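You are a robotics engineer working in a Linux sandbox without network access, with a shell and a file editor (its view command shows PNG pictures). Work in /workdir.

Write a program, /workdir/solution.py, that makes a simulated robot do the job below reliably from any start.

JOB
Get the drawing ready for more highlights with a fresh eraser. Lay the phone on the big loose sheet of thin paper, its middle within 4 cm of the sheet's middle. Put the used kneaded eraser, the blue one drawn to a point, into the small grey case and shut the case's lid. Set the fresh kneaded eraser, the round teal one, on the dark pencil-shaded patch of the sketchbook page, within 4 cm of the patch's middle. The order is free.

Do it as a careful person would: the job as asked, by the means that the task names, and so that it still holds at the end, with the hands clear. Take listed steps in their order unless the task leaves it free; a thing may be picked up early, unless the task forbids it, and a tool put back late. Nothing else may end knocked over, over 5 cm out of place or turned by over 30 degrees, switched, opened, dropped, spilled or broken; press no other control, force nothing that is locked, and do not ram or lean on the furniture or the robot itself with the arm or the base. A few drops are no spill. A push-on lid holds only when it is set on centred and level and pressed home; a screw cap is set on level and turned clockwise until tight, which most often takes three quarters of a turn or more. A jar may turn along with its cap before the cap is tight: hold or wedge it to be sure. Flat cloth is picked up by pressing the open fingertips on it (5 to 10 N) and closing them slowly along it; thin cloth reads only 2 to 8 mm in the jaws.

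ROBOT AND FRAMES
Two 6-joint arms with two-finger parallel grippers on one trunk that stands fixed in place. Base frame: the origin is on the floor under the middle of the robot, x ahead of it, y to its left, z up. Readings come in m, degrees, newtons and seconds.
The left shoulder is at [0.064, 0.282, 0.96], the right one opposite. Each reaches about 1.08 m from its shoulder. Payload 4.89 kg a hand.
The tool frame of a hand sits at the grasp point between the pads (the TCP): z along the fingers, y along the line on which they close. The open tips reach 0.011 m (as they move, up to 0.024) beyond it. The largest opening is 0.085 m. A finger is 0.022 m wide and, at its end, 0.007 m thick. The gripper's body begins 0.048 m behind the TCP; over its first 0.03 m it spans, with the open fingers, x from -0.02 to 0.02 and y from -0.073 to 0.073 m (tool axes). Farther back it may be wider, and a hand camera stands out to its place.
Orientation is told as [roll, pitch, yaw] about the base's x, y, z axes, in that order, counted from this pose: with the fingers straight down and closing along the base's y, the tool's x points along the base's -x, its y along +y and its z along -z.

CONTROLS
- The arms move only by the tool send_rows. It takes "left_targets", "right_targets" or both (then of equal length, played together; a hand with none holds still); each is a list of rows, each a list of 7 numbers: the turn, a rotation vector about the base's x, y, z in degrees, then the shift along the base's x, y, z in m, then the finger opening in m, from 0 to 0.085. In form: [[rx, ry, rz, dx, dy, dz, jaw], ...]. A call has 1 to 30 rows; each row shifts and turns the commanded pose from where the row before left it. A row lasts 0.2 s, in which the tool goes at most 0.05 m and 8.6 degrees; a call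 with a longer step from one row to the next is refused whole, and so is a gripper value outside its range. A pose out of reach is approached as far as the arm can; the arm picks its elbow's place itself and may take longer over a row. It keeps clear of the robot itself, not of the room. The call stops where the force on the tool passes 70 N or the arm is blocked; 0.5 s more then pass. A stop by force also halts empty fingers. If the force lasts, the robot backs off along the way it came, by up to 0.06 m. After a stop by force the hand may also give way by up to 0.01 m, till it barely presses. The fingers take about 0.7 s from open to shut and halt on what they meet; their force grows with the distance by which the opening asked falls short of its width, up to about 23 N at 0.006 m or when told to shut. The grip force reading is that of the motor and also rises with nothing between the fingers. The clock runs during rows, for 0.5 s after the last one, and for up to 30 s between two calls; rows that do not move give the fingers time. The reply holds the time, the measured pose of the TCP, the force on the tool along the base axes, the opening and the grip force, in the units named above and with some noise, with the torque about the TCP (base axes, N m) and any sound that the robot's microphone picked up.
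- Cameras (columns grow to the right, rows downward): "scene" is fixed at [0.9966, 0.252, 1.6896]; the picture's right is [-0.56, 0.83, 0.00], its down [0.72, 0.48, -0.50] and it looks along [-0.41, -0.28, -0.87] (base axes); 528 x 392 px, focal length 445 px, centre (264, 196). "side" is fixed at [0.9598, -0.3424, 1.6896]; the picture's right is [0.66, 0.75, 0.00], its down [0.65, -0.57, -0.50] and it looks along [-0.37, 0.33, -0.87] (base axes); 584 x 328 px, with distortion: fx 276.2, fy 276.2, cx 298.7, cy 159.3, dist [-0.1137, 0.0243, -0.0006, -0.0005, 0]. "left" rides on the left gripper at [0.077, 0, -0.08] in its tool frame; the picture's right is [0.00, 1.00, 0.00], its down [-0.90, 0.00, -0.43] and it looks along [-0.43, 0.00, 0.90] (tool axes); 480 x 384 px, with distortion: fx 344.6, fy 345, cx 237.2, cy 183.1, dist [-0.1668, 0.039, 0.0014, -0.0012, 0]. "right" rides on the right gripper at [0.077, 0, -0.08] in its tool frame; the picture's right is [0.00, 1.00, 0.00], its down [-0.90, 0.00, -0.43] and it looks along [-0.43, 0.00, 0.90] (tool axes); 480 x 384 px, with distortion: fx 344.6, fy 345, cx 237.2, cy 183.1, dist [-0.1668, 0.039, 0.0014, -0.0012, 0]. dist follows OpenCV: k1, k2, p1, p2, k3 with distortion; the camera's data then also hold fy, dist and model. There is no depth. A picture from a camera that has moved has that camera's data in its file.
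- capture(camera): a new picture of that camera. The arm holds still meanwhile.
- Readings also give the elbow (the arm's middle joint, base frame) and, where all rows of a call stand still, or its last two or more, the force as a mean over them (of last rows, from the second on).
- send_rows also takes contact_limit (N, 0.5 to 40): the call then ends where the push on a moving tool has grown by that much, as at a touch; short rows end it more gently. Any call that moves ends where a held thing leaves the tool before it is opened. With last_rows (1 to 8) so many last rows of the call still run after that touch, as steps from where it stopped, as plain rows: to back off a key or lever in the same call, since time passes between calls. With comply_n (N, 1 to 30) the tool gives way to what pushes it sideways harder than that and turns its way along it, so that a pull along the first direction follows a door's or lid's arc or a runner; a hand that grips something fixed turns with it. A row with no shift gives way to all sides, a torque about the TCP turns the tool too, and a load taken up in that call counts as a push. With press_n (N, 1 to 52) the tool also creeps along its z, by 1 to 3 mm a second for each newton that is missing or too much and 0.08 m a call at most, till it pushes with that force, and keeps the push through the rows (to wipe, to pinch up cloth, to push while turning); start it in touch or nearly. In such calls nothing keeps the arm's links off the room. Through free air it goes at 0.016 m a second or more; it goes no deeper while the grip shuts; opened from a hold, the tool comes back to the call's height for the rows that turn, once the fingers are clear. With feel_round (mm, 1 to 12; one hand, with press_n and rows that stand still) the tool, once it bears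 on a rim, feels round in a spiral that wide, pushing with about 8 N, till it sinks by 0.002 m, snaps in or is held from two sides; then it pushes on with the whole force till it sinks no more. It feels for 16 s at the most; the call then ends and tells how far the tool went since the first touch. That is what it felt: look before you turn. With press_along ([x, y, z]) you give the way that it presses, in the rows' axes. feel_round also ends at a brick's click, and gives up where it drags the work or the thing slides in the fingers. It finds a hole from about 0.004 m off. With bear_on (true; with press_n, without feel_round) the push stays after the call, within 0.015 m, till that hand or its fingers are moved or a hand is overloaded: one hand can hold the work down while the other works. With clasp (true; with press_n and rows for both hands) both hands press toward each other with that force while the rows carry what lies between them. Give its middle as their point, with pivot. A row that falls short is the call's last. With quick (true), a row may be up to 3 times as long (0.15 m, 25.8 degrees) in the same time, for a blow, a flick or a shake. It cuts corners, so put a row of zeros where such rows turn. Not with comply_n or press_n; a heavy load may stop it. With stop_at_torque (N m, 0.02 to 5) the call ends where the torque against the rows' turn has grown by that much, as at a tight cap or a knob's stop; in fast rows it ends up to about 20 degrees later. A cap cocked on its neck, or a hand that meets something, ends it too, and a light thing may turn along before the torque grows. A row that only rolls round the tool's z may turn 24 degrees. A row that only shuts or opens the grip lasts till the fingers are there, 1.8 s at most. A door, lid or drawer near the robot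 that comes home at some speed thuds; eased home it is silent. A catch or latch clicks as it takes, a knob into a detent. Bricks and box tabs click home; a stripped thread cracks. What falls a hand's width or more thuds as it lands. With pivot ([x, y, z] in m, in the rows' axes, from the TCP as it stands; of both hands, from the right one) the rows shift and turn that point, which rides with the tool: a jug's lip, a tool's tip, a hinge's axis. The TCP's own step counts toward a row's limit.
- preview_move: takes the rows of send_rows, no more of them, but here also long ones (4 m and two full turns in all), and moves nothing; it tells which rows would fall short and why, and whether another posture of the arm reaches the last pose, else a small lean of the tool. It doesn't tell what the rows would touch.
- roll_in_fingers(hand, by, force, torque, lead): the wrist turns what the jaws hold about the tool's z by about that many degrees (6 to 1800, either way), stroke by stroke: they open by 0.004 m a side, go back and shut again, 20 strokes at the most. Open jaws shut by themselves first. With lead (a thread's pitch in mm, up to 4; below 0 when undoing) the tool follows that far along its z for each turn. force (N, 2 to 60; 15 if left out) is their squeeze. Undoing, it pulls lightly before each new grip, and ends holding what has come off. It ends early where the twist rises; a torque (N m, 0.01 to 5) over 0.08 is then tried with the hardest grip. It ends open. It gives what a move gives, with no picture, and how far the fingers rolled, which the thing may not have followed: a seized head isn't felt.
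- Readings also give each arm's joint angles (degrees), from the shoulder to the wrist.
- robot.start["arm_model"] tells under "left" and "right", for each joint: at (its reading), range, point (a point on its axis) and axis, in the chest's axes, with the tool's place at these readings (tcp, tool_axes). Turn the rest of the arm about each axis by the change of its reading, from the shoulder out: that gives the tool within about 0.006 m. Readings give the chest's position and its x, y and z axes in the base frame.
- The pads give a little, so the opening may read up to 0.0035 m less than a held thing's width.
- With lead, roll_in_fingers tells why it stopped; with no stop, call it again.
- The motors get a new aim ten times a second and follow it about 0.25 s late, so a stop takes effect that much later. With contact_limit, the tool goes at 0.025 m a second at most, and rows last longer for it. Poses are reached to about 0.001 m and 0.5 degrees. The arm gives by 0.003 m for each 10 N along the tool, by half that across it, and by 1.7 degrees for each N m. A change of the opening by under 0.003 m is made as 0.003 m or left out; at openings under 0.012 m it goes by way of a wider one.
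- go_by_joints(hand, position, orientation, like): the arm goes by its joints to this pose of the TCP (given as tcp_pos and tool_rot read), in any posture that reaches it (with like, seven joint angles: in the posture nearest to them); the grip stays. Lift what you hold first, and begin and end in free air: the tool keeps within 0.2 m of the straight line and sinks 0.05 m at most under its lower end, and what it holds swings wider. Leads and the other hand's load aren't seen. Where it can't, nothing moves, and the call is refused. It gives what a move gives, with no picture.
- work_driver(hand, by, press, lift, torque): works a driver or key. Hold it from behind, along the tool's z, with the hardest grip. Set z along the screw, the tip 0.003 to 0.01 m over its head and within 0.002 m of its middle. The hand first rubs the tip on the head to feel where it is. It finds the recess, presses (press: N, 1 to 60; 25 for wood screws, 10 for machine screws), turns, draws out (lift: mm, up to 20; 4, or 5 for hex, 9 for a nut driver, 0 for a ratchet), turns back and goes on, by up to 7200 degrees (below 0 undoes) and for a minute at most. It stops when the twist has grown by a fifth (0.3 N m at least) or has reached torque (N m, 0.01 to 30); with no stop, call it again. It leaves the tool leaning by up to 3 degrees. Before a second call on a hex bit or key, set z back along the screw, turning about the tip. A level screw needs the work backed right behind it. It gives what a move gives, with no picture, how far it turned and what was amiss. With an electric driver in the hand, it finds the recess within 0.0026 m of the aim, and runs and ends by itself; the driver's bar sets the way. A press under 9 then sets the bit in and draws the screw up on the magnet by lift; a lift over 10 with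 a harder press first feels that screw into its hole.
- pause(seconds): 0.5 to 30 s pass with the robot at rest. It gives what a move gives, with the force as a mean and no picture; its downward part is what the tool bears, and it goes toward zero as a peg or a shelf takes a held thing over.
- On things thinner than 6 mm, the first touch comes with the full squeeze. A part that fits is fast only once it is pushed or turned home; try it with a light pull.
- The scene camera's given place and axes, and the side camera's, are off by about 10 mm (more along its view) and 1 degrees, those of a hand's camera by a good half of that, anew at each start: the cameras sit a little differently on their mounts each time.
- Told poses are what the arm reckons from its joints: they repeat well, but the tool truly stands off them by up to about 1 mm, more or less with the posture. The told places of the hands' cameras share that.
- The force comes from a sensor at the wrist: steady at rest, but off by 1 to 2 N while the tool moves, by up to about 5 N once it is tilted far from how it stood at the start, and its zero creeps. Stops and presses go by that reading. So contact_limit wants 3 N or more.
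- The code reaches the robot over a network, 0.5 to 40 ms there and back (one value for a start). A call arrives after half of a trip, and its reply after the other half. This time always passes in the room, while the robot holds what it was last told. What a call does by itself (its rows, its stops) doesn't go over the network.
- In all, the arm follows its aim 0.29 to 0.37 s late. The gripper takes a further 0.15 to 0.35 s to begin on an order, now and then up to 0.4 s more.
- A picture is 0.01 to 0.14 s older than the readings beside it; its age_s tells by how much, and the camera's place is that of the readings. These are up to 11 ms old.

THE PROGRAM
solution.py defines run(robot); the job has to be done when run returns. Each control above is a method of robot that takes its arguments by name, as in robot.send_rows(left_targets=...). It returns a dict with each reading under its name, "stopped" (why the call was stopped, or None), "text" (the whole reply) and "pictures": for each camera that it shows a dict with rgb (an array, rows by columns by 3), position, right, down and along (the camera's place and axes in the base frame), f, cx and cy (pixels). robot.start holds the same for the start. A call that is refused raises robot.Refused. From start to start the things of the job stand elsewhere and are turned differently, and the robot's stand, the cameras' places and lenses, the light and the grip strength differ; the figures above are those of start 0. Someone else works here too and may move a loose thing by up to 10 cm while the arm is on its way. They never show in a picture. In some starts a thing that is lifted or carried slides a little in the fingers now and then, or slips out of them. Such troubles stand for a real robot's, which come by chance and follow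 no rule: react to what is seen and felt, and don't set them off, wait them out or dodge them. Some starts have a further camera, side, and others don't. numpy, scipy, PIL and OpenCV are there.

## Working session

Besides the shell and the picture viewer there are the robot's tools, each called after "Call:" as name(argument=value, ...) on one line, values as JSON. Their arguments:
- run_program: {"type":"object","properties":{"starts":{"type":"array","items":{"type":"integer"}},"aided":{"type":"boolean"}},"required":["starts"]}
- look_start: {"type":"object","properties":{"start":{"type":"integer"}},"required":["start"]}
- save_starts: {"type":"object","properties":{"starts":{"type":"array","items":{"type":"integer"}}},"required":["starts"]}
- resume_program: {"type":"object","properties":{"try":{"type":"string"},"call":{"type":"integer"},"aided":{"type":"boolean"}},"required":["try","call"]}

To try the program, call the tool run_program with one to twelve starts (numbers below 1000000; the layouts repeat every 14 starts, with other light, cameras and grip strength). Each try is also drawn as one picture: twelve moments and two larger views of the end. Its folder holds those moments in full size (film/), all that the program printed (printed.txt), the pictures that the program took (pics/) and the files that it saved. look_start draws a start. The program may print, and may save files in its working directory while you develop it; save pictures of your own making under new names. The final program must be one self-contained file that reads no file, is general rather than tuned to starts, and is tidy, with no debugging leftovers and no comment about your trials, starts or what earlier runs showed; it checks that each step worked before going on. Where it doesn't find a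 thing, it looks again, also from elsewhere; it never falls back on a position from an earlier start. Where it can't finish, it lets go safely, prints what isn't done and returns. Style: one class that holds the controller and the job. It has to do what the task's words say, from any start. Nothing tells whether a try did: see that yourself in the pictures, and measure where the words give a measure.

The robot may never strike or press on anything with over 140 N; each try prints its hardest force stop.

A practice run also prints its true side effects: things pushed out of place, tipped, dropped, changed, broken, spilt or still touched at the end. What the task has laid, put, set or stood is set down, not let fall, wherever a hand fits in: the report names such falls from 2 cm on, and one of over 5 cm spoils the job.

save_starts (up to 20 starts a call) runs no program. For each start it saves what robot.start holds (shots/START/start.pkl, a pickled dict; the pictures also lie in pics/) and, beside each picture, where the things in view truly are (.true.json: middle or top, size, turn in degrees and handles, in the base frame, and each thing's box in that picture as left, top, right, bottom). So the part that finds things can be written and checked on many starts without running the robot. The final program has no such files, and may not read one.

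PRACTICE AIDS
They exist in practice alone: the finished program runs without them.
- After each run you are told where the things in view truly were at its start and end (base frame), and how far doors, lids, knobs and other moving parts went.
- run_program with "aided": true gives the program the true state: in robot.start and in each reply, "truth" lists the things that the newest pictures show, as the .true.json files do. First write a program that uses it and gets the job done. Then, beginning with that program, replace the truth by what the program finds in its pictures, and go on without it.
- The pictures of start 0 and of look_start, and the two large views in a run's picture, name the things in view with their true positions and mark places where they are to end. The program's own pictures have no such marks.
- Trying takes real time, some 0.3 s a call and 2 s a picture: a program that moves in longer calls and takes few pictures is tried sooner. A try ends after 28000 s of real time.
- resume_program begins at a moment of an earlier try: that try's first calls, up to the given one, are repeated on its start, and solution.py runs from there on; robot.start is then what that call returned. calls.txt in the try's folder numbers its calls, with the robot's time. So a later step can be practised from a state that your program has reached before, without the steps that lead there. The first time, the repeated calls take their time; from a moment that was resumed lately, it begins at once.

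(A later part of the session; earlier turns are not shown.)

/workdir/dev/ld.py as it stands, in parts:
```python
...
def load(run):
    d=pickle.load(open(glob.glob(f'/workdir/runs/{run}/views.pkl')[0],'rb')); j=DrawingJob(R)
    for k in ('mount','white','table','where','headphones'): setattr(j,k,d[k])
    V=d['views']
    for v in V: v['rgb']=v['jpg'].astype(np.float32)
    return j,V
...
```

Call:
run_program(starts=[412,413,414,415,416,417,418,419,421,422,429,443])

```text
start 412: the program ran to its end; ended at 217 s after 155 calls; force stops 0; side effects: none; picture: runs/035_start412/film.png
truly, at the start (base frame, m): mobile phone middle [0.683, -0.009, 0.771], turned 177.0 degrees; sketchbook middle [0.661, -0.123, 0.763], turned 177.0 degrees; pointed kneaded eraser middle [0.551, 0.0, 0.772]; eraser case middle [0.25, -0.072, 0.773], turned 43.0 degrees; eraser case lid middle [0.221, -0.042, 0.812], turned to 120.0 degrees (shut 0.0, open 120.0); round kneaded eraser middle [0.846, 0.178, 0.769]; headphones power key middle [0.652, 0.211, 0.831], slid to -0.0 (shut 0.0, open 0.001); keyed ear cup middle [0.672, 0.22, 0.8], turned to 0.0 degrees (shut 0.0, open 95.0); plain ear cup middle [0.58, 0.199, 0.801], turned to 0.0 degrees (shut 0.0, open 95.0); folding headphones middle [0.618, 0.212, 0.784], turned -90.0 degrees; white eraser chip middle [0.616, 0.152, 0.762], turned -90.0 degrees; phone power key middle [0.643, -0.019, 0.771], slid to -0.0 (shut 0.0, open 0.001); clear wrapper middle [0.852, 0.183, 0.761], its own corners [[0.836, 0.202, 0.76], [0.827, 0.164, 0.76], [0.869, 0.165, 0.761], [0.874, 0.206, 0.762]], 100% lying open; phone volume key middle [0.642, -0.047, 0.771], slid to -0.0 (shut 0.0, open 0.001); plain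 wooden pencil middle [0.889, 0.124, 0.763], turned 175.0 degrees; thin paper sheet middle [0.717, -0.122, 0.765], its own corners [[0.879, 0.078, 0.764], [0.603, 0.108, 0.765], [0.555, -0.328, 0.765], [0.834, -0.33, 0.765]], 100% lying open
truly, at the end (base frame, m): mobile phone middle [0.718, -0.124, 0.771], turned 176.0 degrees; sketchbook middle [0.661, -0.123, 0.763], turned 177.0 degrees; pointed kneaded eraser middle [0.251, -0.073, 0.77]; eraser case middle [0.25, -0.072, 0.773], turned 43.0 degrees; eraser case lid middle [0.252, -0.074, 0.787], turned to -0.0 degrees (shut 0.0, open 120.0); round kneaded eraser middle [0.552, -0.004, 0.774]; sketchbook cover middle [0.628, -0.552, 0.755], turned to -2.0 degrees (shut 180.0, open 0.0); folding headphones middle [0.618, 0.212, 0.784], turned -90.0 degrees; plain ear cup middle [0.58, 0.199, 0.801], turned to 0.0 degrees (shut 0.0, open 95.0)
truly, parts that move: eraser case lid turns from 0 (shut) to 120 (open) degrees: 120 at the start, -0 to 120 on the way, -0 at the end; headphones power key slides from 0 (shut) to 1 (open) mm: -0 at the start, -0 to -0 on the way, -0 at the end; keyed ear cup turns from 0 (shut) to 95 (open) degrees: 0 at the start, 0 to 0 on the way, 0 at the end; plain ear cup turns from 0 (shut) to 95 (open) degrees: 0 at the start, 0 to 0 on the way, 0 at the end; phone power key slides from 0 (shut) to 1 (open) mm: -0 at the start, -0 to -0 on the way, -0 at the end; phone volume key slides from 0 (shut) to 1 (open) mm: -0 at the start, -0 to -0 on the way, -0 at the end; sketchbook cover turns from 180 (shut) to 0 (open) degrees: -2 at the start, -2 to -2 on the way, -2 at the end
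All done.

start 413: the program ran to its end; ended at 242 s after 170 calls; force stops 0; side effects: none; picture: runs/035_start413/film.png
truly, at the start (base frame, m): mobile phone middle [0.699, -0.084, 0.771], turned -91.0 degrees; sketchbook middle [0.814, -0.101, 0.763], turned -91.0 degrees; pointed kneaded eraser middle [0.695, -0.216, 0.772]; eraser case middle [0.352, 0.109, 0.773], turned -159.0 degrees; eraser case lid middle [0.367, 0.07, 0.812], turned to 120.0 degrees (shut 0.0, open 120.0); round kneaded eraser middle [0.896, 0.178, 0.769]; plain ear cup middle [0.63, 0.199, 0.801], turned to 0.0 degrees (shut 0.0, open 95.0); folding headphones middle [0.668, 0.212, 0.784], turned -90.0 degrees; phone power key middle [0.71, -0.123, 0.771], slid to -0.0 (shut 0.0, open 0.001); phone volume key middle [0.738, -0.124, 0.771], slid to -0.0 (shut 0.0, open 0.001); keyed ear cup middle [0.722, 0.22, 0.8], turned to 0.0 degrees (shut 0.0, open 95.0); white eraser chip middle [0.666, 0.152, 0.762], turned -90.0 degrees; pencil shaving middle [0.973, -0.285, 0.761], turned -90.0 degrees; thin paper sheet middle [0.81, -0.045, 0.765], its own corners [[0.605, 0.108, 0.764], [0.585, -0.168, 0.765], [1.022, -0.199, 0.765], [1.014, 0.08, 0.765]], 100% lying open
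truly, at the end (base frame, m): mobile phone middle [0.812, -0.046, 0.771], turned -91.0 degrees; sketchbook middle [0.814, -0.101, 0.763], turned -91.0 degrees; pointed kneaded eraser middle [0.353, 0.108, 0.769]; eraser case middle [0.352, 0.109, 0.773], turned -159.0 degrees; eraser case lid middle [0.351, 0.111, 0.787], turned to -0.0 degrees (shut 0.0, open 120.0); round kneaded eraser middle [0.702, -0.22, 0.774]
truly, parts that move: eraser case lid turns from 0 (shut) to 120 (open) degrees: 120 at the start, -0 to 120 on the way, -0 at the end; plain ear cup turns from 0 (shut) to 95 (open) degrees: 0 at the start, 0 to 0 on the way, 0 at the end; phone power key slides from 0 (shut) to 1 (open) mm: -0 at the start, -0 to -0 on the way, -0 at the end; phone volume key slides from 0 (shut) to 1 (open) mm: -0 at the start, -0 to -0 on the way, -0 at the end; keyed ear cup turns from 0 (shut) to 95 (open) degrees: 0 at the start, 0 to 0 on the way, 0 at the end; headphones power key slides from 0 (shut) to 1 (open) mm: -0 at the start, -0 to -0 on the way, -0 at the end
Setback: stopped in row 7 (right hand): the held thing left the tool; the commanded pose is now the measured one
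All done.

start 414: the program ran to its end; ended at 219 s after 150 calls; force stops 0; side effects: none; picture: runs/035_start414/film.png
truly, at the start (base frame, m): mobile phone middle [0.699, -0.084, 0.771], turned -91.0 degrees; sketchbook middle [0.814, -0.101, 0.763], turned -91.0 degrees; pointed kneaded eraser middle [0.695, -0.216, 0.772]; eraser case middle [0.476, 0.096, 0.773], turned 177.0 degrees; eraser case lid middle [0.474, 0.054, 0.812], turned to 120.0 degrees (shut 0.0, open 120.0); round kneaded eraser middle [0.896, 0.178, 0.769]; plain ear cup middle [0.63, 0.199, 0.801], turned to 0.0 degrees (shut 0.0, open 95.0); folding headphones middle [0.668, 0.212, 0.784], turned -90.0 degrees; keyed ear cup middle [0.722, 0.22, 0.8], turned to 0.0 degrees (shut 0.0, open 95.0); white eraser chip middle [0.666, 0.152, 0.762], turned -90.0 degrees; phone volume key middle [0.738, -0.124, 0.771], slid to -0.0 (shut 0.0, open 0.001); clear wrapper middle [0.902, 0.183, 0.761], its own corners [[0.886, 0.202, 0.76], [0.877, 0.164, 0.76], [0.919, 0.165, 0.761], [0.924, 0.206, 0.762]], 100% lying open
truly, at the end (base frame, m): mobile phone middle [0.813, -0.045, 0.771], turned -91.0 degrees; sketchbook middle [0.814, -0.101, 0.763], turned -91.0 degrees; pointed kneaded eraser middle [0.476, 0.094, 0.769]; eraser case middle [0.476, 0.096, 0.773], turned 177.0 degrees; eraser case lid middle [0.476, 0.099, 0.787], turned to -0.0 degrees (shut 0.0, open 120.0); round kneaded eraser middle [0.702, -0.219, 0.774]
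truly, parts that move: eraser case lid turns from 0 (shut) to 120 (open) degrees: 120 at the start, -0 to 120 on the way, -0 at the end; plain ear cup turns from 0 (shut) to 95 (open) degrees: 0 at the start, 0 to 0 on the way, 0 at the end; keyed ear cup turns from 0 (shut) to 95 (open) degrees: 0 at the start, 0 to 0 on the way, 0 at the end; phone volume key slides from 0 (shut) to 1 (open) mm: -0 at the start, -0 to -0 on the way, -0 at the end; phone power key slides from 0 (shut) to 1 (open) mm: -0 at the start, -0 to -0 on the way, -0 at the end; headphones power key slides from 0 (shut) to 1 (open) mm: -0 at the start, -0 to -0 on the way, -0 at the end
Setback: stopped in row 3 (right hand): the held thing left the tool; the commanded pose is now the measured one
All done.

start 415: the program ran to its end; ended at 205 s after 142 calls; force stops 0; side effects: none; picture: runs/035_start415/film.png
truly, at the start (base frame, m): mobile phone middle [0.649, -0.034, 0.771], turned -91.0 degrees; sketchbook middle [0.764, -0.051, 0.763], turned -91.0 degrees; pointed kneaded eraser middle [0.645, -0.166, 0.772]; eraser case middle [0.281, -0.158, 0.773], turned 143.0 degrees; eraser case lid middle [0.256, -0.192, 0.812], turned to 120.0 degrees (shut 0.0, open 120.0); round kneaded eraser middle [0.846, 0.228, 0.769]; headphones power key middle [0.652, 0.261, 0.831], slid to -0.0 (shut 0.0, open 0.001); plain ear cup middle [0.58, 0.249, 0.801], turned to 0.0 degrees (shut 0.0, open 95.0); folding headphones middle [0.618, 0.262, 0.784], turned -90.0 degrees; keyed ear cup middle [0.672, 0.27, 0.8], turned to 0.0 degrees (shut 0.0, open 95.0); white eraser chip middle [0.616, 0.202, 0.762], turned -90.0 degrees; thin paper sheet middle [0.76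, 0.005, 0.765], its own corners [[0.555, 0.158, 0.764], [0.535, -0.118, 0.765], [0.972, -0.149, 0.765], [0.964, 0.13, 0.765]], 100% lying open; clear wrapper middle [0.852, 0.233, 0.761], its own corners [[0.836, 0.252, 0.76], [0.827, 0.214, 0.76], [0.869, 0.215, 0.761], [0.874, 0.256, 0.762]], 100% lying open
truly, at the end (base frame, m): mobile phone middle [0.762, 0.003, 0.771], turned -91.0 degrees; sketchbook middle [0.764, -0.051, 0.763], turned -91.0 degrees; pointed kneaded eraser middle [0.28, -0.158, 0.769]; eraser case middle [0.281, -0.158, 0.773], turned 143.0 degrees; eraser case lid middle [0.283, -0.156, 0.787], turned to -0.0 degrees (shut 0.0, open 120.0); round kneaded eraser middle [0.65, -0.168, 0.774]; folding headphones middle [0.618, 0.262, 0.784], turned -90.0 degrees; plain ear cup middle [0.58, 0.249, 0.801], turned to 0.0 degrees (shut 0.0, open 95.0); keyed ear cup middle [0.672, 0.27, 0.8], turned to 0.0 degrees (shut 0.0, open 95.0)
truly, parts that move: eraser case lid turns from 0 (shut) to 120 (open) degrees: 120 at the start, -0 to 120 on the way, -0 at the end; headphones power key slides from 0 (shut) to 1 (open) mm: -0 at the start, -0 to -0 on the way, -0 at the end; plain ear cup turns from 0 (shut) to 95 (open) degrees: 0 at the start, 0 to 0 on the way, 0 at the end; keyed ear cup turns from 0 (shut) to 95 (open) degrees: 0 at the start, 0 to 0 on the way, 0 at the end; phone volume key slides from 0 (shut) to 1 (open) mm: -0 at the start, -0 to -0 on the way, -0 at the end; phone power key slides from 0 (shut) to 1 (open) mm: -0 at the start, -0 to -0 on the way, -0 at the end
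All done.

start 416: the program ran to its end; ended at 209 s after 145 calls; force stops 0; side effects: none; picture: runs/035_start416/film.png
truly, at the start (base frame, m): mobile phone middle [0.699, -0.084, 0.771], turned -91.0 degrees; sketchbook middle [0.814, -0.101, 0.763], turned -91.0 degrees; pointed kneaded eraser middle [0.695, -0.216, 0.772]; eraser case middle [0.456, 0.223, 0.773], turned -174.0 degrees; eraser case lid middle [0.461, 0.181, 0.812], turned to 120.0 degrees (shut 0.0, open 120.0); round kneaded eraser middle [0.896, 0.178, 0.769]; headphones power key middle [0.702, 0.211, 0.831], slid to -0.0 (shut 0.0, open 0.001); plain ear cup middle [0.63, 0.199, 0.801], turned to 0.0 degrees (shut 0.0, open 95.0); folding headphones middle [0.668, 0.212, 0.784], turned -90.0 degrees; keyed ear cup middle [0.722, 0.22, 0.8], turned to 0.0 degrees (shut 0.0, open 95.0); thin paper sheet middle [0.81, -0.045, 0.765], its own corners [[0.605, 0.108, 0.764], [0.585, -0.168, 0.765], [1.022, -0.199, 0.765], [1.014, 0.08, 0.765]], 100% lying open; clear wrapper middle [0.902, 0.183, 0.761], its own corners [[0.886, 0.202, 0.76], [0.877, 0.164, 0.76], [0.919, 0.165, 0.761], [0.924, 0.206, 0.762]], 100% lying open
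truly, at the end (base frame, m): mobile phone middle [0.813, -0.045, 0.771], turned -91.0 degrees; sketchbook middle [0.814, -0.101, 0.763], turned -91.0 degrees; pointed kneaded eraser middle [0.456, 0.223, 0.769]; eraser case middle [0.456, 0.223, 0.773], turned -174.0 degrees; eraser case lid middle [0.456, 0.226, 0.787], turned to -0.0 degrees (shut 0.0, open 120.0); round kneaded eraser middle [0.704, -0.219, 0.774]
truly, parts that move: eraser case lid turns from 0 (shut) to 120 (open) degrees: 120 at the start, -0 to 120 on the way, -0 at the end; headphones power key slides from 0 (shut) to 1 (open) mm: -0 at the start, -0 to -0 on the way, -0 at the end; plain ear cup turns from 0 (shut) to 95 (open) degrees: 0 at the start, 0 to 0 on the way, 0 at the end; keyed ear cup turns from 0 (shut) to 95 (open) degrees: 0 at the start, 0 to 0 on the way, 0 at the end; phone power key slides from 0 (shut) to 1 (open) mm: -0 at the start, -0 to -0 on the way, -0 at the end; phone volume key slides from 0 (shut) to 1 (open) mm: -0 at the start, -0 to -0 on the way, -0 at the end
All done.

start 417: the program ran to its end; ended at 196 s after 142 calls; force stops 0; side effects: none; picture: runs/035_start417/film.png
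truly, at the start (base frame, m): mobile phone middle [0.649, -0.084, 0.771], turned -91.0 degrees; sketchbook middle [0.764, -0.101, 0.763], turned -91.0 degrees; pointed kneaded eraser middle [0.645, -0.216, 0.772]; eraser case middle [0.296, -0.087, 0.773], turned -63.0 degrees; eraser case lid middle [0.333, -0.068, 0.812], turned to 120.0 degrees (shut 0.0, open 120.0); round kneaded eraser middle [0.846, 0.178, 0.769]; plain ear cup middle [0.58, 0.199, 0.801], turned to 0.0 degrees (shut 0.0, open 95.0); folding headphones middle [0.618, 0.212, 0.784], turned -90.0 degrees; keyed ear cup middle [0.672, 0.22, 0.8], turned to 0.0 degrees (shut 0.0, open 95.0); white eraser chip middle [0.616, 0.152, 0.762], turned -90.0 degrees; phone power key middle [0.66, -0.123, 0.771], slid to -0.0 (shut 0.0, open 0.001); phone volume key middle [0.688, -0.124, 0.771], slid to -0.0 (shut 0.0, open 0.001); thin paper sheet middle [0.76, -0.045, 0.765], its own corners [[0.555, 0.108, 0.764], [0.535, -0.168, 0.765], [0.972, -0.199, 0.765], [0.964, 0.08, 0.765]], 100% lying open
truly, at the end (base frame, m): mobile phone middle [0.763, -0.045, 0.771], turned -91.0 degrees; sketchbook middle [0.764, -0.101, 0.763], turned -91.0 degrees; pointed kneaded eraser middle [0.297, -0.087, 0.769]; eraser case middle [0.296, -0.087, 0.773], turned -63.0 degrees; eraser case lid middle [0.294, -0.088, 0.787], turned to -0.0 degrees (shut 0.0, open 120.0); round kneaded eraser middle [0.65, -0.218, 0.774]; folding headphones middle [0.618, 0.212, 0.784], turned -90.0 degrees
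truly, parts that move: eraser case lid turns from 0 (shut) to 120 (open) degrees: 120 at the start, -0 to 120 on the way, -0 at the end; plain ear cup turns from 0 (shut) to 95 (open) degrees: 0 at the start, 0 to 0 on the way, 0 at the end; keyed ear cup turns from 0 (shut) to 95 (open) degrees: 0 at the start, 0 to 0 on the way, 0 at the end; phone power key slides from 0 (shut) to 1 (open) mm: -0 at the start, -0 to -0 on the way, -0 at the end; phone volume key slides from 0 (shut) to 1 (open) mm: -0 at the start, -0 to -0 on the way, -0 at the end; headphones power key slides from 0 (shut) to 1 (open) mm: -0 at the start, -0 to -0 on the way, -0 at the end
All done.

start 418: the program ran to its end; ended at 208 s after 143 calls; force stops 0; side effects: none; picture: runs/035_start418/film.png
truly, at the start (base frame, m): mobile phone middle [0.649, -0.084, 0.771], turned -91.0 degrees; sketchbook middle [0.764, -0.101, 0.763], turned -91.0 degrees; pointed kneaded eraser middle [0.645, -0.216, 0.772]; eraser case middle [0.418, 0.119, 0.773], turned 111.0 degrees; eraser case lid middle [0.379, 0.104, 0.812], turned to 120.0 degrees (shut 0.0, open 120.0); round kneaded eraser middle [0.846, 0.178, 0.769]; headphones power key middle [0.652, 0.211, 0.831], slid to -0.0 (shut 0.0, open 0.001); keyed ear cup middle [0.672, 0.22, 0.8], turned to 0.0 degrees (shut 0.0, open 95.0); folding headphones middle [0.618, 0.212, 0.784], turned -90.0 degrees; plain ear cup middle [0.58, 0.199, 0.801], turned to 0.0 degrees (shut 0.0, open 95.0); phone power key middle [0.66, -0.123, 0.771], slid to -0.0 (shut 0.0, open 0.001); phone volume key middle [0.688, -0.124, 0.771], slid to -0.0 (shut 0.0, open 0.001); white eraser chip middle [0.616, 0.152, 0.762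], turned -90.0 degrees; thin paper sheet middle [0.76, -0.045, 0.765], its own corners [[0.555, 0.108, 0.764], [0.535, -0.168, 0.765], [0.972, -0.199, 0.765], [0.964, 0.08, 0.765]], 100% lying open; clear wrapper middle [0.852, 0.183, 0.761], its own corners [[0.836, 0.202, 0.76], [0.827, 0.164, 0.76], [0.869, 0.165, 0.761], [0.874, 0.206, 0.762]], 100% lying open; wooden tool tray middle [0.85, 0.53, 0.769], turned -90.0 degrees
truly, at the end (base frame, m): mobile phone middle [0.763, -0.045, 0.771], turned -91.0 degrees; sketchbook middle [0.764, -0.101, 0.763], turned -91.0 degrees; pointed kneaded eraser middle [0.417, 0.119, 0.769]; eraser case middle [0.418, 0.119, 0.773], turned 111.0 degrees; eraser case lid middle [0.421, 0.12, 0.787], turned to -0.0 degrees (shut 0.0, open 120.0); round kneaded eraser middle [0.652, -0.218, 0.774]; folding headphones middle [0.618, 0.212, 0.784], turned -90.0 degrees; plain ear cup middle [0.58, 0.199, 0.801], turned to 0.0 degrees (shut 0.0, open 95.0)
truly, parts that move: eraser case lid turns from 0 (shut) to 120 (open) degrees: 120 at the start, -0 to 120 on the way, -0 at the end; headphones power key slides from 0 (shut) to 1 (open) mm: -0 at the start, -0 to -0 on the way, -0 at the end; keyed ear cup turns from 0 (shut) to 95 (open) degrees: 0 at the start, 0 to 0 on the way, 0 at the end; plain ear cup turns from 0 (shut) to 95 (open) degrees: 0 at the start, 0 to 0 on the way, 0 at the end; phone power key slides from 0 (shut) to 1 (open) mm: -0 at the start, -0 to -0 on the way, -0 at the end; phone volume key slides from 0 (shut) to 1 (open) mm: -0 at the start, -0 to -0 on the way, -0 at the end
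All done.

start 419: the program ran to its end; ended at 193 s after 149 calls; force stops 0; side effects: none; picture: runs/035_start419/film.png
truly, at the start (base frame, m): mobile phone middle [0.699, -0.134, 0.771], turned -91.0 degrees; sketchbook middle [0.814, -0.151, 0.763], turned -91.0 degrees; pointed kneaded eraser middle [0.695, -0.266, 0.772]; eraser case middle [0.429, -0.174, 0.773], turned -45.0 degrees; eraser case lid middle [0.459, -0.145, 0.812], turned to 120.0 degrees (shut 0.0, open 120.0); round kneaded eraser middle [0.896, 0.128, 0.769]; headphones power key middle [0.702, 0.161, 0.831], slid to -0.0 (shut 0.0, open 0.001); plain ear cup middle [0.63, 0.149, 0.801], turned to 0.0 degrees (shut 0.0, open 95.0); keyed ear cup middle [0.722, 0.17, 0.8], turned to 0.0 degrees (shut 0.0, open 95.0); folding headphones middle [0.668, 0.162, 0.784], turned -90.0 degrees; white eraser chip middle [0.666, 0.102, 0.762], turned -90.0 degrees; clear wrapper middle [0.902, 0.133, 0.761], its own corners [[0.886, 0.152, 0.76], [0.877, 0.114, 0.76], [0.919, 0.115, 0.761], [0.924, 0.156, 0.762]], 100% lying open; phone volume key middle [0.738, -0.174, 0.771], slid to -0.0 (shut 0.0, open 0.001); thin paper sheet middle [0.81, -0.095, 0.765], its own corners [[0.604, 0.058, 0.764], [0.585, -0.218, 0.765], [1.022, -0.249, 0.765], [1.014, 0.03, 0.765]], 100% lying open; plain wooden pencil middle [0.939, 0.074, 0.763], turned 175.0 degrees
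truly, at the end (base frame, m): mobile phone middle [0.812, -0.096, 0.771], turned -91.0 degrees; sketchbook middle [0.814, -0.151, 0.763], turned -91.0 degrees; pointed kneaded eraser middle [0.43, -0.175, 0.769]; eraser case middle [0.429, -0.174, 0.773], turned -45.0 degrees; eraser case lid middle [0.427, -0.176, 0.787], turned to -0.0 degrees (shut 0.0, open 120.0); round kneaded eraser middle [0.703, -0.271, 0.774]
truly, parts that move: eraser case lid turns from 0 (shut) to 120 (open) degrees: 120 at the start, -0 to 120 on the way, -0 at the end; headphones power key slides from 0 (shut) to 1 (open) mm: -0 at the start, -0 to -0 on the way, -0 at the end; plain ear cup turns from 0 (shut) to 95 (open) degrees: 0 at the start, 0 to 0 on the way, 0 at the end; keyed ear cup turns from 0 (shut) to 95 (open) degrees: 0 at the start, 0 to 0 on the way, 0 at the end; phone volume key slides from 0 (shut) to 1 (open) mm: -0 at the start, -0 to -0 on the way, -0 at the end; phone power key slides from 0 (shut) to 1 (open) mm: -0 at the start, -0 to -0 on the way, -0 at the end
All done.

start 421: the program ran to its end; ended at 201 s after 142 calls; force stops 0; side effects: none; picture: runs/035_start421/film.png
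truly, at the start (base frame, m): mobile phone middle [0.649, -0.084, 0.771], turned -91.0 degrees; sketchbook middle [0.764, -0.101, 0.763], turned -91.0 degrees; pointed kneaded eraser middle [0.645, -0.216, 0.772]; eraser case middle [0.414, -0.041, 0.773], turned -141.0 degrees; eraser case lid middle [0.44, -0.074, 0.812], turned to 120.0 degrees (shut 0.0, open 120.0); round kneaded eraser middle [0.846, 0.178, 0.769]; headphones power key middle [0.652, 0.211, 0.831], slid to -0.0 (shut 0.0, open 0.001); plain ear cup middle [0.58, 0.199, 0.801], turned to 0.0 degrees (shut 0.0, open 95.0); phone power key middle [0.66, -0.123, 0.771], slid to -0.0 (shut 0.0, open 0.001); keyed ear cup middle [0.672, 0.22, 0.8], turned to 0.0 degrees (shut 0.0, open 95.0); phone volume key middle [0.688, -0.124, 0.771], slid to -0.0 (shut 0.0, open 0.001); folding headphones middle [0.618, 0.212, 0.784], turned -90.0 degrees; white eraser chip middle [0.616, 0.152, 0.762], turned -90.0 degrees; thin paper sheet middle [0.76, -0.045, 0.765], its own corners [[0.555, 0.108, 0.764], [0.535, -0.168, 0.765], [0.972, -0.199, 0.765], [0.964, 0.08, 0.765]], 100% lying open; clear wrapper middle [0.852, 0.183, 0.761], its own corners [[0.836, 0.202, 0.76], [0.827, 0.164, 0.76], [0.869, 0.165, 0.761], [0.874, 0.206, 0.762]], 100% lying open; plain wooden pencil middle [0.889, 0.124, 0.763], turned 175.0 degrees
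truly, at the end (base frame, m): mobile phone middle [0.763, -0.044, 0.771], turned -91.0 degrees; sketchbook middle [0.764, -0.101, 0.763], turned -91.0 degrees; pointed kneaded eraser middle [0.414, -0.041, 0.769]; eraser case middle [0.414, -0.041, 0.773], turned -141.0 degrees; eraser case lid middle [0.412, -0.039, 0.787], turned to -0.0 degrees (shut 0.0, open 120.0); round kneaded eraser middle [0.652, -0.218, 0.774]; folding headphones middle [0.618, 0.212, 0.784], turned -90.0 degrees
truly, parts that move: eraser case lid turns from 0 (shut) to 120 (open) degrees: 120 at the start, -0 to 120 on the way, -0 at the end; headphones power key slides from 0 (shut) to 1 (open) mm: -0 at the start, -0 to -0 on the way, -0 at the end; plain ear cup turns from 0 (shut) to 95 (open) degrees: 0 at the start, 0 to 0 on the way, 0 at the end; phone power key slides from 0 (shut) to 1 (open) mm: -0 at the start, -0 to -0 on the way, -0 at the end; keyed ear cup turns from 0 (shut) to 95 (open) degrees: 0 at the start, 0 to 0 on the way, 0 at the end; phone volume key slides from 0 (shut) to 1 (open) mm: -0 at the start, -0 to -0 on the way, -0 at the end
All done.

start 422: the program ran to its end; ended at 210 s after 142 calls; force stops 0; side effects: none; picture: runs/035_start422/film.png
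truly, at the start (base frame, m): mobile phone middle [0.687, -0.089, 0.771], turned -91.0 degrees; sketchbook middle [0.802, -0.107, 0.763], turned -91.0 degrees; pointed kneaded eraser middle [0.683, -0.221, 0.772]; eraser case middle [0.407, 0.134, 0.773], turned 142.0 degrees; eraser case lid middle [0.381, 0.101, 0.812], turned to 120.0 degrees (shut 0.0, open 120.0); round kneaded eraser middle [0.846, 0.178, 0.769]; plain ear cup middle [0.58, 0.199, 0.801], turned to 0.0 degrees (shut 0.0, open 95.0); folding headphones middle [0.618, 0.212, 0.784], turned -90.0 degrees; keyed ear cup middle [0.672, 0.22, 0.8], turned to 0.0 degrees (shut 0.0, open 95.0); white eraser chip middle [0.616, 0.152, 0.762], turned -90.0 degrees; thin paper sheet middle [0.799, -0.05, 0.765], its own corners [[0.593, 0.104, 0.764], [0.573, -0.173, 0.765], [1.01, -0.205, 0.765], [1.003, 0.074, 0.765]], 100% lying open
truly, at the end (base frame, m): mobile phone middle [0.801, -0.052, 0.771], turned -91.0 degrees; sketchbook middle [0.802, -0.107, 0.763], turned -91.0 degrees; pointed kneaded eraser middle [0.404, 0.131, 0.769]; eraser case middle [0.407, 0.134, 0.773], turned 142.0 degrees; eraser case lid middle [0.409, 0.136, 0.787], turned to -0.0 degrees (shut 0.0, open 120.0); round kneaded eraser middle [0.688, -0.223, 0.774]; folding headphones middle [0.618, 0.212, 0.784], turned -90.0 degrees; plain ear cup middle [0.58, 0.199, 0.801], turned to 0.0 degrees (shut 0.0, open 95.0)
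truly, parts that move: eraser case lid turns from 0 (shut) to 120 (open) degrees: 120 at the start, -0 to 120 on the way, -0 at the end; plain ear cup turns from 0 (shut) to 95 (open) degrees: 0 at the start, 0 to 0 on the way, 0 at the end; keyed ear cup turns from 0 (shut) to 95 (open) degrees: 0 at the start, 0 to 0 on the way, 0 at the end; headphones power key slides from 0 (shut) to 1 (open) mm: -0 at the start, -0 to -0 on the way, -0 at the end; phone power key slides from 0 (shut) to 1 (open) mm: -0 at the start, -0 to -0 on the way, -0 at the end; phone volume key slides from 0 (shut) to 1 (open) mm: -0 at the start, -0 to -0 on the way, -0 at the end
Setback: stopped in row 6 (right hand): the held thing left the tool; the commanded pose is now the measured one
All done.

start 429: the program ran to its end; ended at 237 s after 159 calls; force stops 0; side effects: none; picture: runs/035_start429/film.png
truly, at the start (base frame, m): mobile phone middle [0.649, -0.034, 0.771], turned -91.0 degrees; sketchbook middle [0.764, -0.051, 0.763], turned -91.0 degrees; pointed kneaded eraser middle [0.645, -0.166, 0.772]; eraser case middle [0.281, -0.158, 0.773], turned 143.0 degrees; eraser case lid middle [0.256, -0.192, 0.812], turned to 120.0 degrees (shut 0.0, open 120.0); round kneaded eraser middle [0.846, 0.228, 0.769]; headphones power key middle [0.652, 0.261, 0.831], slid to -0.0 (shut 0.0, open 0.001); plain ear cup middle [0.58, 0.249, 0.801], turned to 0.0 degrees (shut 0.0, open 95.0); white eraser chip middle [0.616, 0.202, 0.762], turned -90.0 degrees; folding headphones middle [0.618, 0.262, 0.784], turned -90.0 degrees; keyed ear cup middle [0.672, 0.27, 0.8], turned to 0.0 degrees (shut 0.0, open 95.0); thin paper sheet middle [0.76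, 0.005, 0.765], its own corners [[0.555, 0.158, 0.764], [0.535, -0.118, 0.765], [0.972, -0.149, 0.765], [0.964, 0.13, 0.765]], 100% lying open; clear wrapper middle [0.852, 0.233, 0.761], its own corners [[0.836, 0.252, 0.76], [0.827, 0.214, 0.76], [0.869, 0.215, 0.761], [0.874, 0.256, 0.762]], 100% lying open
truly, at the end (base frame, m): mobile phone middle [0.763, 0.005, 0.771], turned -91.0 degrees; sketchbook middle [0.764, -0.051, 0.763], turned -91.0 degrees; pointed kneaded eraser middle [0.282, -0.158, 0.771]; eraser case middle [0.281, -0.158, 0.773], turned 143.0 degrees; eraser case lid middle [0.283, -0.156, 0.787], turned to -0.0 degrees (shut 0.0, open 120.0); round kneaded eraser middle [0.65, -0.168, 0.774]; folding headphones middle [0.618, 0.262, 0.784], turned -90.0 degrees; plain ear cup middle [0.58, 0.249, 0.801], turned to 0.0 degrees (shut 0.0, open 95.0); keyed ear cup middle [0.672, 0.27, 0.8], turned to 0.0 degrees (shut 0.0, open 95.0)
truly, parts that move: eraser case lid turns from 0 (shut) to 120 (open) degrees: 120 at the start, -0 to 120 on the way, -0 at the end; headphones power key slides from 0 (shut) to 1 (open) mm: -0 at the start, -0 to -0 on the way, -0 at the end; plain ear cup turns from 0 (shut) to 95 (open) degrees: 0 at the start, 0 to 0 on the way, 0 at the end; keyed ear cup turns from 0 (shut) to 95 (open) degrees: 0 at the start, 0 to 0 on the way, 0 at the end; phone volume key slides from 0 (shut) to 1 (open) mm: -0 at the start, -0 to -0 on the way, -0 at the end; phone power key slides from 0 (shut) to 1 (open) mm: -0 at the start, -0 to -0 on the way, -0 at the end
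Setback: stopped in row 3 (right hand): the held thing left the tool; the commanded pose is now the measured one
All done.

start 443: the program ran to its end; ended at 227 s after 154 calls; force stops 0; side effects: none; picture: runs/035_start443/film.png
truly, at the start (base frame, m): mobile phone middle [0.649, -0.034, 0.771], turned -91.0 degrees; sketchbook middle [0.764, -0.051, 0.763], turned -91.0 degrees; pointed kneaded eraser middle [0.645, -0.166, 0.772]; eraser case middle [0.281, -0.158, 0.773], turned 143.0 degrees; eraser case lid middle [0.256, -0.192, 0.812], turned to 120.0 degrees (shut 0.0, open 120.0); round kneaded eraser middle [0.846, 0.229, 0.769]; headphones power key middle [0.652, 0.261, 0.831], slid to -0.0 (shut 0.0, open 0.001); plain ear cup middle [0.58, 0.249, 0.801], turned to 0.0 degrees (shut 0.0, open 95.0); keyed ear cup middle [0.672, 0.271, 0.8], turned to 0.0 degrees (shut 0.0, open 95.0); white eraser chip middle [0.616, 0.202, 0.762], turned -90.0 degrees; folding headphones middle [0.618, 0.262, 0.784], turned -90.0 degrees; thin paper sheet middle [0.76, 0.005, 0.765], its own corners [[0.554, 0.159, 0.764], [0.535, -0.118, 0.765], [0.972, -0.149, 0.765], [0.964, 0.13, 0.765]], 100% lying open; phone volume key middle [0.688, -0.073, 0.771], slid to -0.0 (shut 0.0, open 0.001); clear wrapper middle [0.852, 0.233, 0.761], its own corners [[0.836, 0.252, 0.76], [0.827, 0.214, 0.76], [0.869, 0.215, 0.761], [0.873, 0.256, 0.762]], 100% lying open; plain wooden pencil middle [0.889, 0.174, 0.763], turned 175.0 degrees
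truly, at the end (base frame, m): mobile phone middle [0.762, 0.005, 0.771], turned -91.0 degrees; sketchbook middle [0.764, -0.051, 0.763], turned -91.0 degrees; pointed kneaded eraser middle [0.281, -0.158, 0.77]; eraser case middle [0.281, -0.158, 0.773], turned 144.0 degrees; eraser case lid middle [0.283, -0.156, 0.787], turned to -0.0 degrees (shut 0.0, open 120.0); round kneaded eraser middle [0.652, -0.167, 0.774]; folding headphones middle [0.618, 0.262, 0.784], turned -90.0 degrees; plain ear cup middle [0.58, 0.249, 0.801], turned to 0.0 degrees (shut 0.0, open 95.0); keyed ear cup middle [0.672, 0.271, 0.8], turned to 0.0 degrees (shut 0.0, open 95.0)
truly, parts that move: eraser case lid turns from 0 (shut) to 120 (open) degrees: 120 at the start, -0 to 120 on the way, -0 at the end; headphones power key slides from 0 (shut) to 1 (open) mm: -0 at the start, -0 to -0 on the way, -0 at the end; plain ear cup turns from 0 (shut) to 95 (open) degrees: 0 at the start, 0 to 0 on the way, 0 at the end; keyed ear cup turns from 0 (shut) to 95 (open) degrees: 0 at the start, 0 to 0 on the way, 0 at the end; phone volume key slides from 0 (shut) to 1 (open) mm: -0 at the start, -0 to -0 on the way, -0 at the end; phone power key slides from 0 (shut) to 1 (open) mm: -0 at the start, -0 to -0 on the way, -0 at the end
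All done.
```

```bash
cd /workdir/runs; for s in 413 414 422 429 412 443; do r=035_start$s; echo "## $s"; awk 'NR>=34{printf "%s:%s:%s ",$1,$2,substr($4,1,1)}' $r/calls.txt; echo; done; python3 - <<'E'
import glob,json,os
for s in (413,414,422,429):
    fs=sorted(glob.glob(f'/workdir/runs/035_start{s}/pics/*.json'))
    o=''
    for f in fs[20:]:
        d=json.load(open(f)); o+=f" {os.path.basename(f)[:5]}({d['position'][0]:.2f},{d['position'][1]:.2f},{d['position'][2]:.2f})"
    print(s,o)
E
```

```text
## 413
34:46.6:c 35:50.2:s 36:51.5:s 37:51.5:c 38:53.5:s 39:55.4:s 40:57.4:p 41:58.4:p 42:59.4:p 43:60.9:s 44:62.8:s 45:64.8:p 46:65.8:p 47:66.8:p 48:69.0:s 49:69.0:c 50:69.0:p 51:74.1:s 52:74.1:c 53:74.2:p 54:76.3:s 55:76.3:c 56:80.2:s 57:81.5:s 58:83.4:s 59:86.1:s 60:87.8:s 61:87.9:p 62:92.0:s 63:92.0:c 64:92.2:p 65:93.5:s 66:93.5:c 67:93.8:p 68:98.7:s 69:100.4:s 70:100.4:c 71:103.4:s 72:103.4:c 73:108.2:s 74:112.2:s 75:113.9:s 76:113.9:p 77:118.8:s 78:118.8:c 79:119.9:p 80:119.9:p 81:123.6:s 82:123.6:c 83:123.8:p 84:126.0:s 85:126.0:c 86:126.1:p 87:128.4:s 88:128.4:c 89:132.0:s 90:133.3:s 91:133.3:c 92:135.4:s 93:137.1:s 94:137.2:p 95:139.1:s 96:141.0:s 97:142.5:s 98:144.2:s 99:144.2:p 100:144.2:p 101:146.7:s 102:146.8:c 103:146.9:p 104:149.1:s 105:149.1:c 106:149.2:p 107:151.5:s 108:151.5:c 109:155.0:s 110:156.3:s 111:156.3:c 112:158.3:s 113:160.0:s 114:160.0:p 115:162.7:s 116:165.3:s 117:167.3:s 118:169.8:s 119:171.5:s 120:171.5:p 121:171.5:p 122:174.0:s 123:174.0:c 124:178.4:s 125:178.4:p 126:178.4:p 127:178.4:p 128:178.4:p 129:178.4:p 130:183.3:s 131:183.3:c 132:183.4:p 133:183.4:p 134:186.8:s 135:186.8:c 136:186.8:p 137:188.9:s 138:188.9:c 139:192.8:s 140:194.1:s 141:194.2:c 142:196.3:s 143:198.0:s 144:200.0:p 145:201.0:p 146:202.0:p 147:204.3:s 148:204.3:c 149:204.4:p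 150:204.4:p 151:209.1:s 152:212.9:s 153:214.8:s 154:217.5:s 155:219.2:s 156:224.5:s 157:224.5:p 158:227.8:s 159:227.8:c 160:227.9:p 161:231.7:s 162:231.7:c 163:232.9:p 164:232.9:p 165:236.6:s 166:236.6:c 167:236.8:p 168:238.9:s 169:238.9:c 170:242.3:s 
## 414
34:45.9:c 35:49.5:s 36:50.8:s 37:50.8:c 38:52.9:s 39:55.7:s 40:57.7:p 41:58.7:p 42:59.8:p 43:61.9:s 44:61.9:c 45:62.0:p 46:66.3:s 47:66.3:c 48:66.4:p 49:68.3:s 50:68.3:c 51:72.3:s 52:73.1:s 53:74.8:s 54:77.5:s 55:79.2:s 56:79.3:p 57:83.6:s 58:83.6:c 59:83.8:p 60:85.2:s 61:85.2:c 62:85.4:p 63:90.7:s 64:92.4:s 65:92.4:c 66:95.4:s 67:95.4:c 68:100.1:s 69:104.1:s 70:106.0:s 71:106.0:p 72:111.3:s 73:111.3:c 74:112.4:p 75:112.4:p 76:115.5:s 77:115.5:c 78:115.7:p 79:117.8:s 80:117.9:c 81:118.0:p 82:120.3:s 83:120.3:c 84:123.8:s 85:125.2:s 86:125.2:c 87:127.3:s 88:129.1:s 89:129.1:p 90:132.7:s 91:135.2:s 92:136.9:s 93:139.2:s 94:140.9:s 95:140.9:p 96:140.9:p 97:143.5:s 98:143.5:c 99:147.8:s 100:147.8:p 101:147.8:p 102:147.9:p 103:147.9:p 104:147.9:p 105:152.8:s 106:152.8:c 107:152.9:p 108:152.9:p 109:156.3:s 110:156.3:c 111:156.3:p 112:158.5:s 113:158.5:c 114:162.5:s 115:163.8:s 116:163.8:c 117:165.8:s 118:167.7:s 119:169.7:p 120:170.8:p 121:171.8:p 122:173.3:s 123:175.0:s 124:177.0:p 125:178.0:p 126:179.0:p 127:181.4:s 128:181.4:c 129:181.4:p 130:181.4:p 131:186.2:s 132:190.1:s 133:192.0:s 134:194.7:s 135:196.4:s 136:201.8:s 137:201.8:p 138:205.1:s 139:205.1:c 140:205.2:p 141:208.5:s 142:208.6:c 143:209.7:p 144:209.7:p 145:212.8:s 146:212.8:c 147:213.1:p 148:215.2:s 149:215.2:c 150:218.6:s 
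## 422
34:46.0:c 35:49.6:s 36:50.9:s 37:50.9:c 38:52.8:s 39:54.6:s 40:56.7:p 41:57.7:p 42:58.7:p 43:60.8:s 44:60.8:c 45:60.9:p 46:67.6:s 47:73.4:s 48:73.5:c 49:73.5:p 50:76.1:s 51:78.0:s 52:79.7:s 53:79.7:p 54:84.8:s 55:84.8:c 56:85.0:p 57:86.3:s 58:86.3:c 59:86.5:p 60:86.5:p 61:92.2:s 62:93.9:s 63:93.9:c 64:96.8:s 65:96.9:c 66:101.6:s 67:105.4:s 68:107.1:s 69:107.1:p 70:112.8:s 71:112.8:c 72:113.8:p 73:113.8:p 74:117.3:s 75:117.3:c 76:117.5:p 77:119.6:s 78:119.6:c 79:119.8:p 80:122.0:s 81:122.0:c 82:125.5:s 83:126.8:s 84:126.8:c 85:128.7:s 86:130.4:s 87:130.4:p 88:132.7:s 89:135.2:s 90:137.1:s 91:139.6:s 92:141.2:s 93:141.3:p 94:141.3:p 95:143.8:s 96:143.8:c 97:147.9:s 98:147.9:p 99:147.9:p 100:147.9:p 101:148.0:p 102:148.0:p 103:152.9:s 104:152.9:c 105:153.0:p 106:153.0:p 107:156.3:s 108:156.3:c 109:156.4:p 110:158.4:s 111:158.5:c 112:162.3:s 113:163.6:s 114:163.6:c 115:165.5:s 116:167.3:s 117:169.4:p 118:170.4:p 119:171.4:p 120:173.5:s 121:173.5:c 122:173.6:p 123:178.2:s 124:181.6:s 125:183.7:s 126:186.2:s 127:187.8:s 128:193.1:s 129:193.2:p 130:196.4:s 131:196.4:c 132:196.6:p 133:200.0:s 134:200.1:c 135:201.1:p 136:201.1:p 137:204.6:s 138:204.6:c 139:204.8:p 140:206.9:s 141:206.9:c 142:210.3:s 
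## 429
34:50.1:s 35:50.1:c 36:53.7:s 37:55.0:s 38:55.0:c 39:57.0:s 40:58.8:s 41:60.8:p 42:61.8:p 43:62.8:p 44:64.3:s 45:66.2:s 46:68.2:p 47:69.2:p 48:70.2:p 49:71.7:s 50:73.6:s 51:75.6:p 52:76.6:p 53:77.6:p 54:79.1:s 55:81.0:s 56:83.0:p 57:84.0:p 58:85.0:p 59:87.1:s 60:87.2:c 61:87.2:p 62:93.9:s 63:95.4:s 64:95.4:c 65:95.5:p 66:97.3:s 67:97.4:c 68:101.2:s 69:102.0:s 70:103.7:s 71:106.4:s 72:108.1:s 73:108.1:p 74:113.2:s 75:113.2:c 76:113.4:p 77:114.7:s 78:114.7:c 79:114.9:p 80:121.2:s 81:122.9:s 82:122.9:c 83:125.8:s 84:125.8:c 85:130.5:s 86:134.3:s 87:136.0:s 88:136.0:p 89:142.3:s 90:142.3:c 91:143.4:p 92:143.4:p 93:146.9:s 94:146.9:c 95:147.2:p 96:149.5:s 97:149.5:c 98:149.7:p 99:151.9:s 100:151.9:c 101:155.5:s 102:156.8:s 103:156.8:c 104:158.7:s 105:160.4:s 106:160.4:p 107:163.9:s 108:166.5:s 109:168.4:s 110:170.9:s 111:172.6:s 112:172.6:p 113:172.6:p 114:175.1:s 115:175.1:c 116:179.4:s 117:179.4:p 118:179.4:p 119:184.3:s 120:184.3:c 121:184.4:p 122:184.4:p 123:187.7:s 124:187.7:c 125:187.8:p 126:189.9:s 127:189.9:c 128:193.8:s 129:195.1:s 130:195.1:c 131:197.0:s 132:198.9:s 133:200.9:p 134:201.9:p 135:202.9:p 136:205.0:s 137:205.0:c 138:205.1:p 139:209.8:s 140:213.3:s 141:215.2:s 142:217.9:s 143:219.6:s 144:219.6:p 145:219.6:p 146:221.3:s 147:221.3:c 148:221.4:p 149:224.3:s 150:224.3:c 151:225.3:p 152:225.3:p 153:229.0:s 154:229.0:c 155:229.2:p 156:229.3:p 157:231.8:s 158:231.8:c 159:236.8:s 
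## 412
34:43.5:c 35:47.0:s 36:48.2:s 37:48.2:c 38:50.3:s 39:52.1:s 40:54.1:p 41:55.2:p 42:56.2:p 43:57.6:s 44:59.3:s 45:61.3:p 46:62.3:p 47:63.4:p 48:64.8:s 49:66.6:s 50:68.7:p 51:69.7:p 52:70.8:p 53:72.2:s 54:73.8:s 55:75.9:p 56:76.9:p 57:77.9:p 58:80.0:s 59:80.0:c 60:82.1:p 61:83.1:p 62:84.2:p 63:84.2:p 64:88.0:s 65:88.1:c 66:88.2:p 67:90.0:s 68:90.1:c 69:93.8:s 70:95.1:s 71:96.7:s 72:99.3:s 73:101.0:s 74:101.0:p 75:103.2:s 76:103.3:c 77:103.5:p 78:104.7:s 79:104.8:c 80:105.0:p 81:108.2:s 82:109.9:s 83:109.9:c 84:112.8:s 85:112.8:c 86:117.6:s 87:121.0:s 88:122.7:s 89:122.7:p 90:125.9:s 91:126.0:c 92:127.1:p 93:130.7:s 94:130.7:c 95:131.0:p 96:134.1:s 97:134.1:c 98:134.3:p 99:136.5:s 100:136.6:c 101:140.2:s 102:141.4:s 103:141.5:c 104:143.3:s 105:145.0:s 106:145.0:p 107:148.4:s 108:151.1:s 109:152.9:s 110:155.3:s 111:157.0:s 112:157.0:p 113:160.0:s 114:160.1:c 115:163.9:s 116:164.0:p 117:168.0:s 118:168.1:c 119:168.2:p 120:168.2:p 121:171.1:s 122:171.1:c 123:171.2:p 124:173.2:s 125:173.3:c 126:177.1:s 127:178.3:s 128:178.4:c 129:180.2:s 130:182.1:s 131:184.1:p 132:185.2:p 133:186.2:p 134:188.4:s 135:188.5:c 136:188.6:p 137:192.4:s 138:196.0:s 139:198.0:s 140:200.4:s 141:202.1:s 142:202.1:p 143:203.7:s 144:203.8:c 145:203.9:p 146:206.5:s 147:206.6:c 148:207.5:p 149:207.5:p 150:211.0:s 151:211.0:c 152:211.3:p 153:213.3:s 154:213.3:c 155:217.5:s 
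## 443
34:49.0:s 35:49.0:c 36:52.6:s 37:53.9:s 38:53.9:c 39:55.9:s 40:59.1:s 41:61.1:p 42:62.1:p 43:63.1:p 44:65.4:s 45:67.2:s 46:69.2:p 47:70.2:p 48:71.2:p 49:72.6:s 50:74.4:s 51:76.5:p 52:77.5:p 53:78.5:p 54:80.5:s 55:80.5:c 56:80.5:p 57:87.2:s 58:88.6:s 59:88.6:c 60:88.7:p 61:90.5:s 62:90.5:c 63:94.3:s 64:95.6:s 65:97.2:s 66:99.8:s 67:101.4:s 68:101.4:p 69:106.5:s 70:106.5:c 71:106.7:p 72:107.9:s 73:107.9:c 74:108.1:p 75:114.3:s 76:116.0:s 77:116.0:c 78:118.8:s 79:118.8:c 80:123.5:s 81:127.5:s 82:129.1:s 83:129.1:p 84:135.3:s 85:135.3:c 86:136.3:p 87:136.3:p 88:139.8:s 89:139.8:c 90:140.0:p 91:142.2:s 92:142.2:c 93:142.4:p 94:144.6:s 95:144.6:c 96:148.1:s 97:149.4:s 98:149.4:c 99:151.2:s 100:152.8:s 101:152.9:p 102:156.3:s 103:158.9:s 104:160.7:s 105:163.1:s 106:164.7:s 107:164.7:p 108:164.8:p 109:167.2:s 110:167.2:c 111:171.4:s 112:171.4:p 113:171.4:p 114:176.2:s 115:176.2:c 116:176.3:p 117:176.3:p 118:179.5:s 119:179.5:c 120:179.6:p 121:181.6:s 122:181.6:c 123:185.5:s 124:186.7:s 125:186.7:c 126:188.8:s 127:190.6:s 128:192.6:p 129:193.6:p 130:194.6:p 131:196.8:s 132:196.8:c 133:196.8:p 134:201.5:s 135:204.9:s 136:206.7:s 137:209.1:s 138:210.8:s 139:210.8:p 140:210.8:p 141:212.4:s 142:212.4:c 143:212.5:p 144:215.3:s 145:215.3:c 146:216.3:p 147:216.3:p 148:219.9:s 149:219.9:c 150:220.1:p 151:220.1:p 152:222.5:s 153:222.5:c 154:227.4:s 
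413  034_r(0.34,0.09,1.00) 038_r(0.69,-0.20,0.98) 041_r(0.67,-0.14,0.90) 045_r(0.67,-0.14,0.87) 060_r(0.67,-0.14,0.91) 064_r(0.28,0.14,0.95) 067_r(0.29,0.15,0.90) 078_r(0.34,0.09,1.00) 081_r(0.34,0.09,1.00) 086_r(0.35,0.11,0.93) 088_r(0.34,0.15,0.94) 096_r(0.34,0.09,1.00) 100_r(0.69,-0.11,1.19) 104_r(0.68,-0.08,1.01) 107_r(0.61,-0.08,0.89) 111_r(0.61,-0.08,0.86) 123_r(0.69,-0.10,1.19) 127_r(0.71,-0.07,1.01) 130_r(0.64,-0.07,0.89) 133_r(0.64,-0.07,0.86) 147_r(0.69,-0.10,1.19) 156_l(0.59,-0.11,1.02) 160_l(0.83,0.20,0.97) 164_l(0.82,0.20,0.90) 167_l(0.82,0.20,0.87) 175_l(0.82,0.20,0.91) 188_r(0.67,-0.23,1.06) 191_r(0.34,0.09,1.00) 196_r(0.69,-0.11,1.19) 199_r(0.67,-0.22,1.06)
414  033_r(0.46,0.08,1.00) 036_r(0.69,-0.20,0.98) 040_r(0.67,-0.14,0.90) 044_r(0.67,-0.14,0.87) 053_r(0.67,-0.14,0.91) 056_r(0.44,0.16,0.95) 060_r(0.43,0.16,0.91) 070_r(0.46,0.08,1.00) 073_r(0.46,0.08,1.00) 078_r(0.48,0.09,0.93) 080_r(0.48,0.14,0.94) 088_r(0.46,0.08,1.00) 093_r(0.69,-0.11,1.19) 096_r(0.67,-0.08,1.01) 100_r(0.61,-0.08,0.89) 103_r(0.61,-0.08,0.86) 118_r(0.69,-0.11,1.19) 127_l(0.60,-0.11,1.02) 131_l(0.83,0.20,0.97) 134_l(0.82,0.20,0.90) 138_l(0.82,0.20,0.86) 152_l(0.82,0.20,0.91) 165_r(0.67,-0.23,1.06) 168_r(0.46,0.08,1.00) 172_r(0.69,-0.11,1.19) 175_r(0.67,-0.23,1.06)
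422  033_r(0.40,0.11,1.00) 037_r(0.68,-0.20,0.98) 040_r(0.66,-0.15,0.90) 044_r(0.66,-0.15,0.87) 053_r(0.66,-0.15,0.90) 059_r(0.48,0.16,0.95) 068_r(0.39,0.12,1.00) 071_r(0.40,0.11,1.00) 077_r(0.42,0.11,0.93) 079_r(0.45,0.14,0.94) 088_r(0.39,0.12,1.00) 092_r(0.68,-0.11,1.19) 096_r(0.66,-0.09,1.01) 099_r(0.60,-0.09,0.89) 103_r(0.60,-0.09,0.86) 117_r(0.68,-0.11,1.19) 126_l(0.58,-0.12,1.02) 130_l(0.78,0.20,0.97) 133_l(0.77,0.20,0.90) 137_l(0.77,0.20,0.87) 145_l(0.77,0.20,0.91) 157_r(0.66,-0.23,1.06) 160_r(0.39,0.11,1.00) 165_r(0.68,-0.11,1.19) 168_r(0.66,-0.23,1.06)
429  034_r(0.27,-0.18,1.00) 037_r(0.64,-0.15,0.98) 042_r(0.68,-0.24,0.90) 046_r(0.68,-0.24,0.87) 073_r(0.68,-0.24,0.91) 078_r(0.27,-0.08,0.95) 081_r(0.28,-0.08,0.91) 091_r(0.27,-0.18,1.00) 095_r(0.27,-0.18,1.00) 100_r(0.28,-0.16,0.93) 102_r(0.31,-0.13,0.94) 110_r(0.27,-0.17,1.00) 114_r(0.65,-0.07,1.19) 117_r(0.63,-0.03,1.01) 121_r(0.56,-0.03,0.89) 124_r(0.56,-0.03,0.86) 138_r(0.65,-0.06,1.19) 144_l(0.59,-0.10,1.04) 148_l(0.78,0.24,0.97) 151_l(0.77,0.25,0.90) 155_l(0.77,0.25,0.87) 162_l(0.77,0.25,0.91) 174_l(0.59,-0.10,1.05) 177_l(0.27,-0.14,1.00) 181_l(0.65,0.07,1.19) 185_l(0.59,-0.10,1.05)
```

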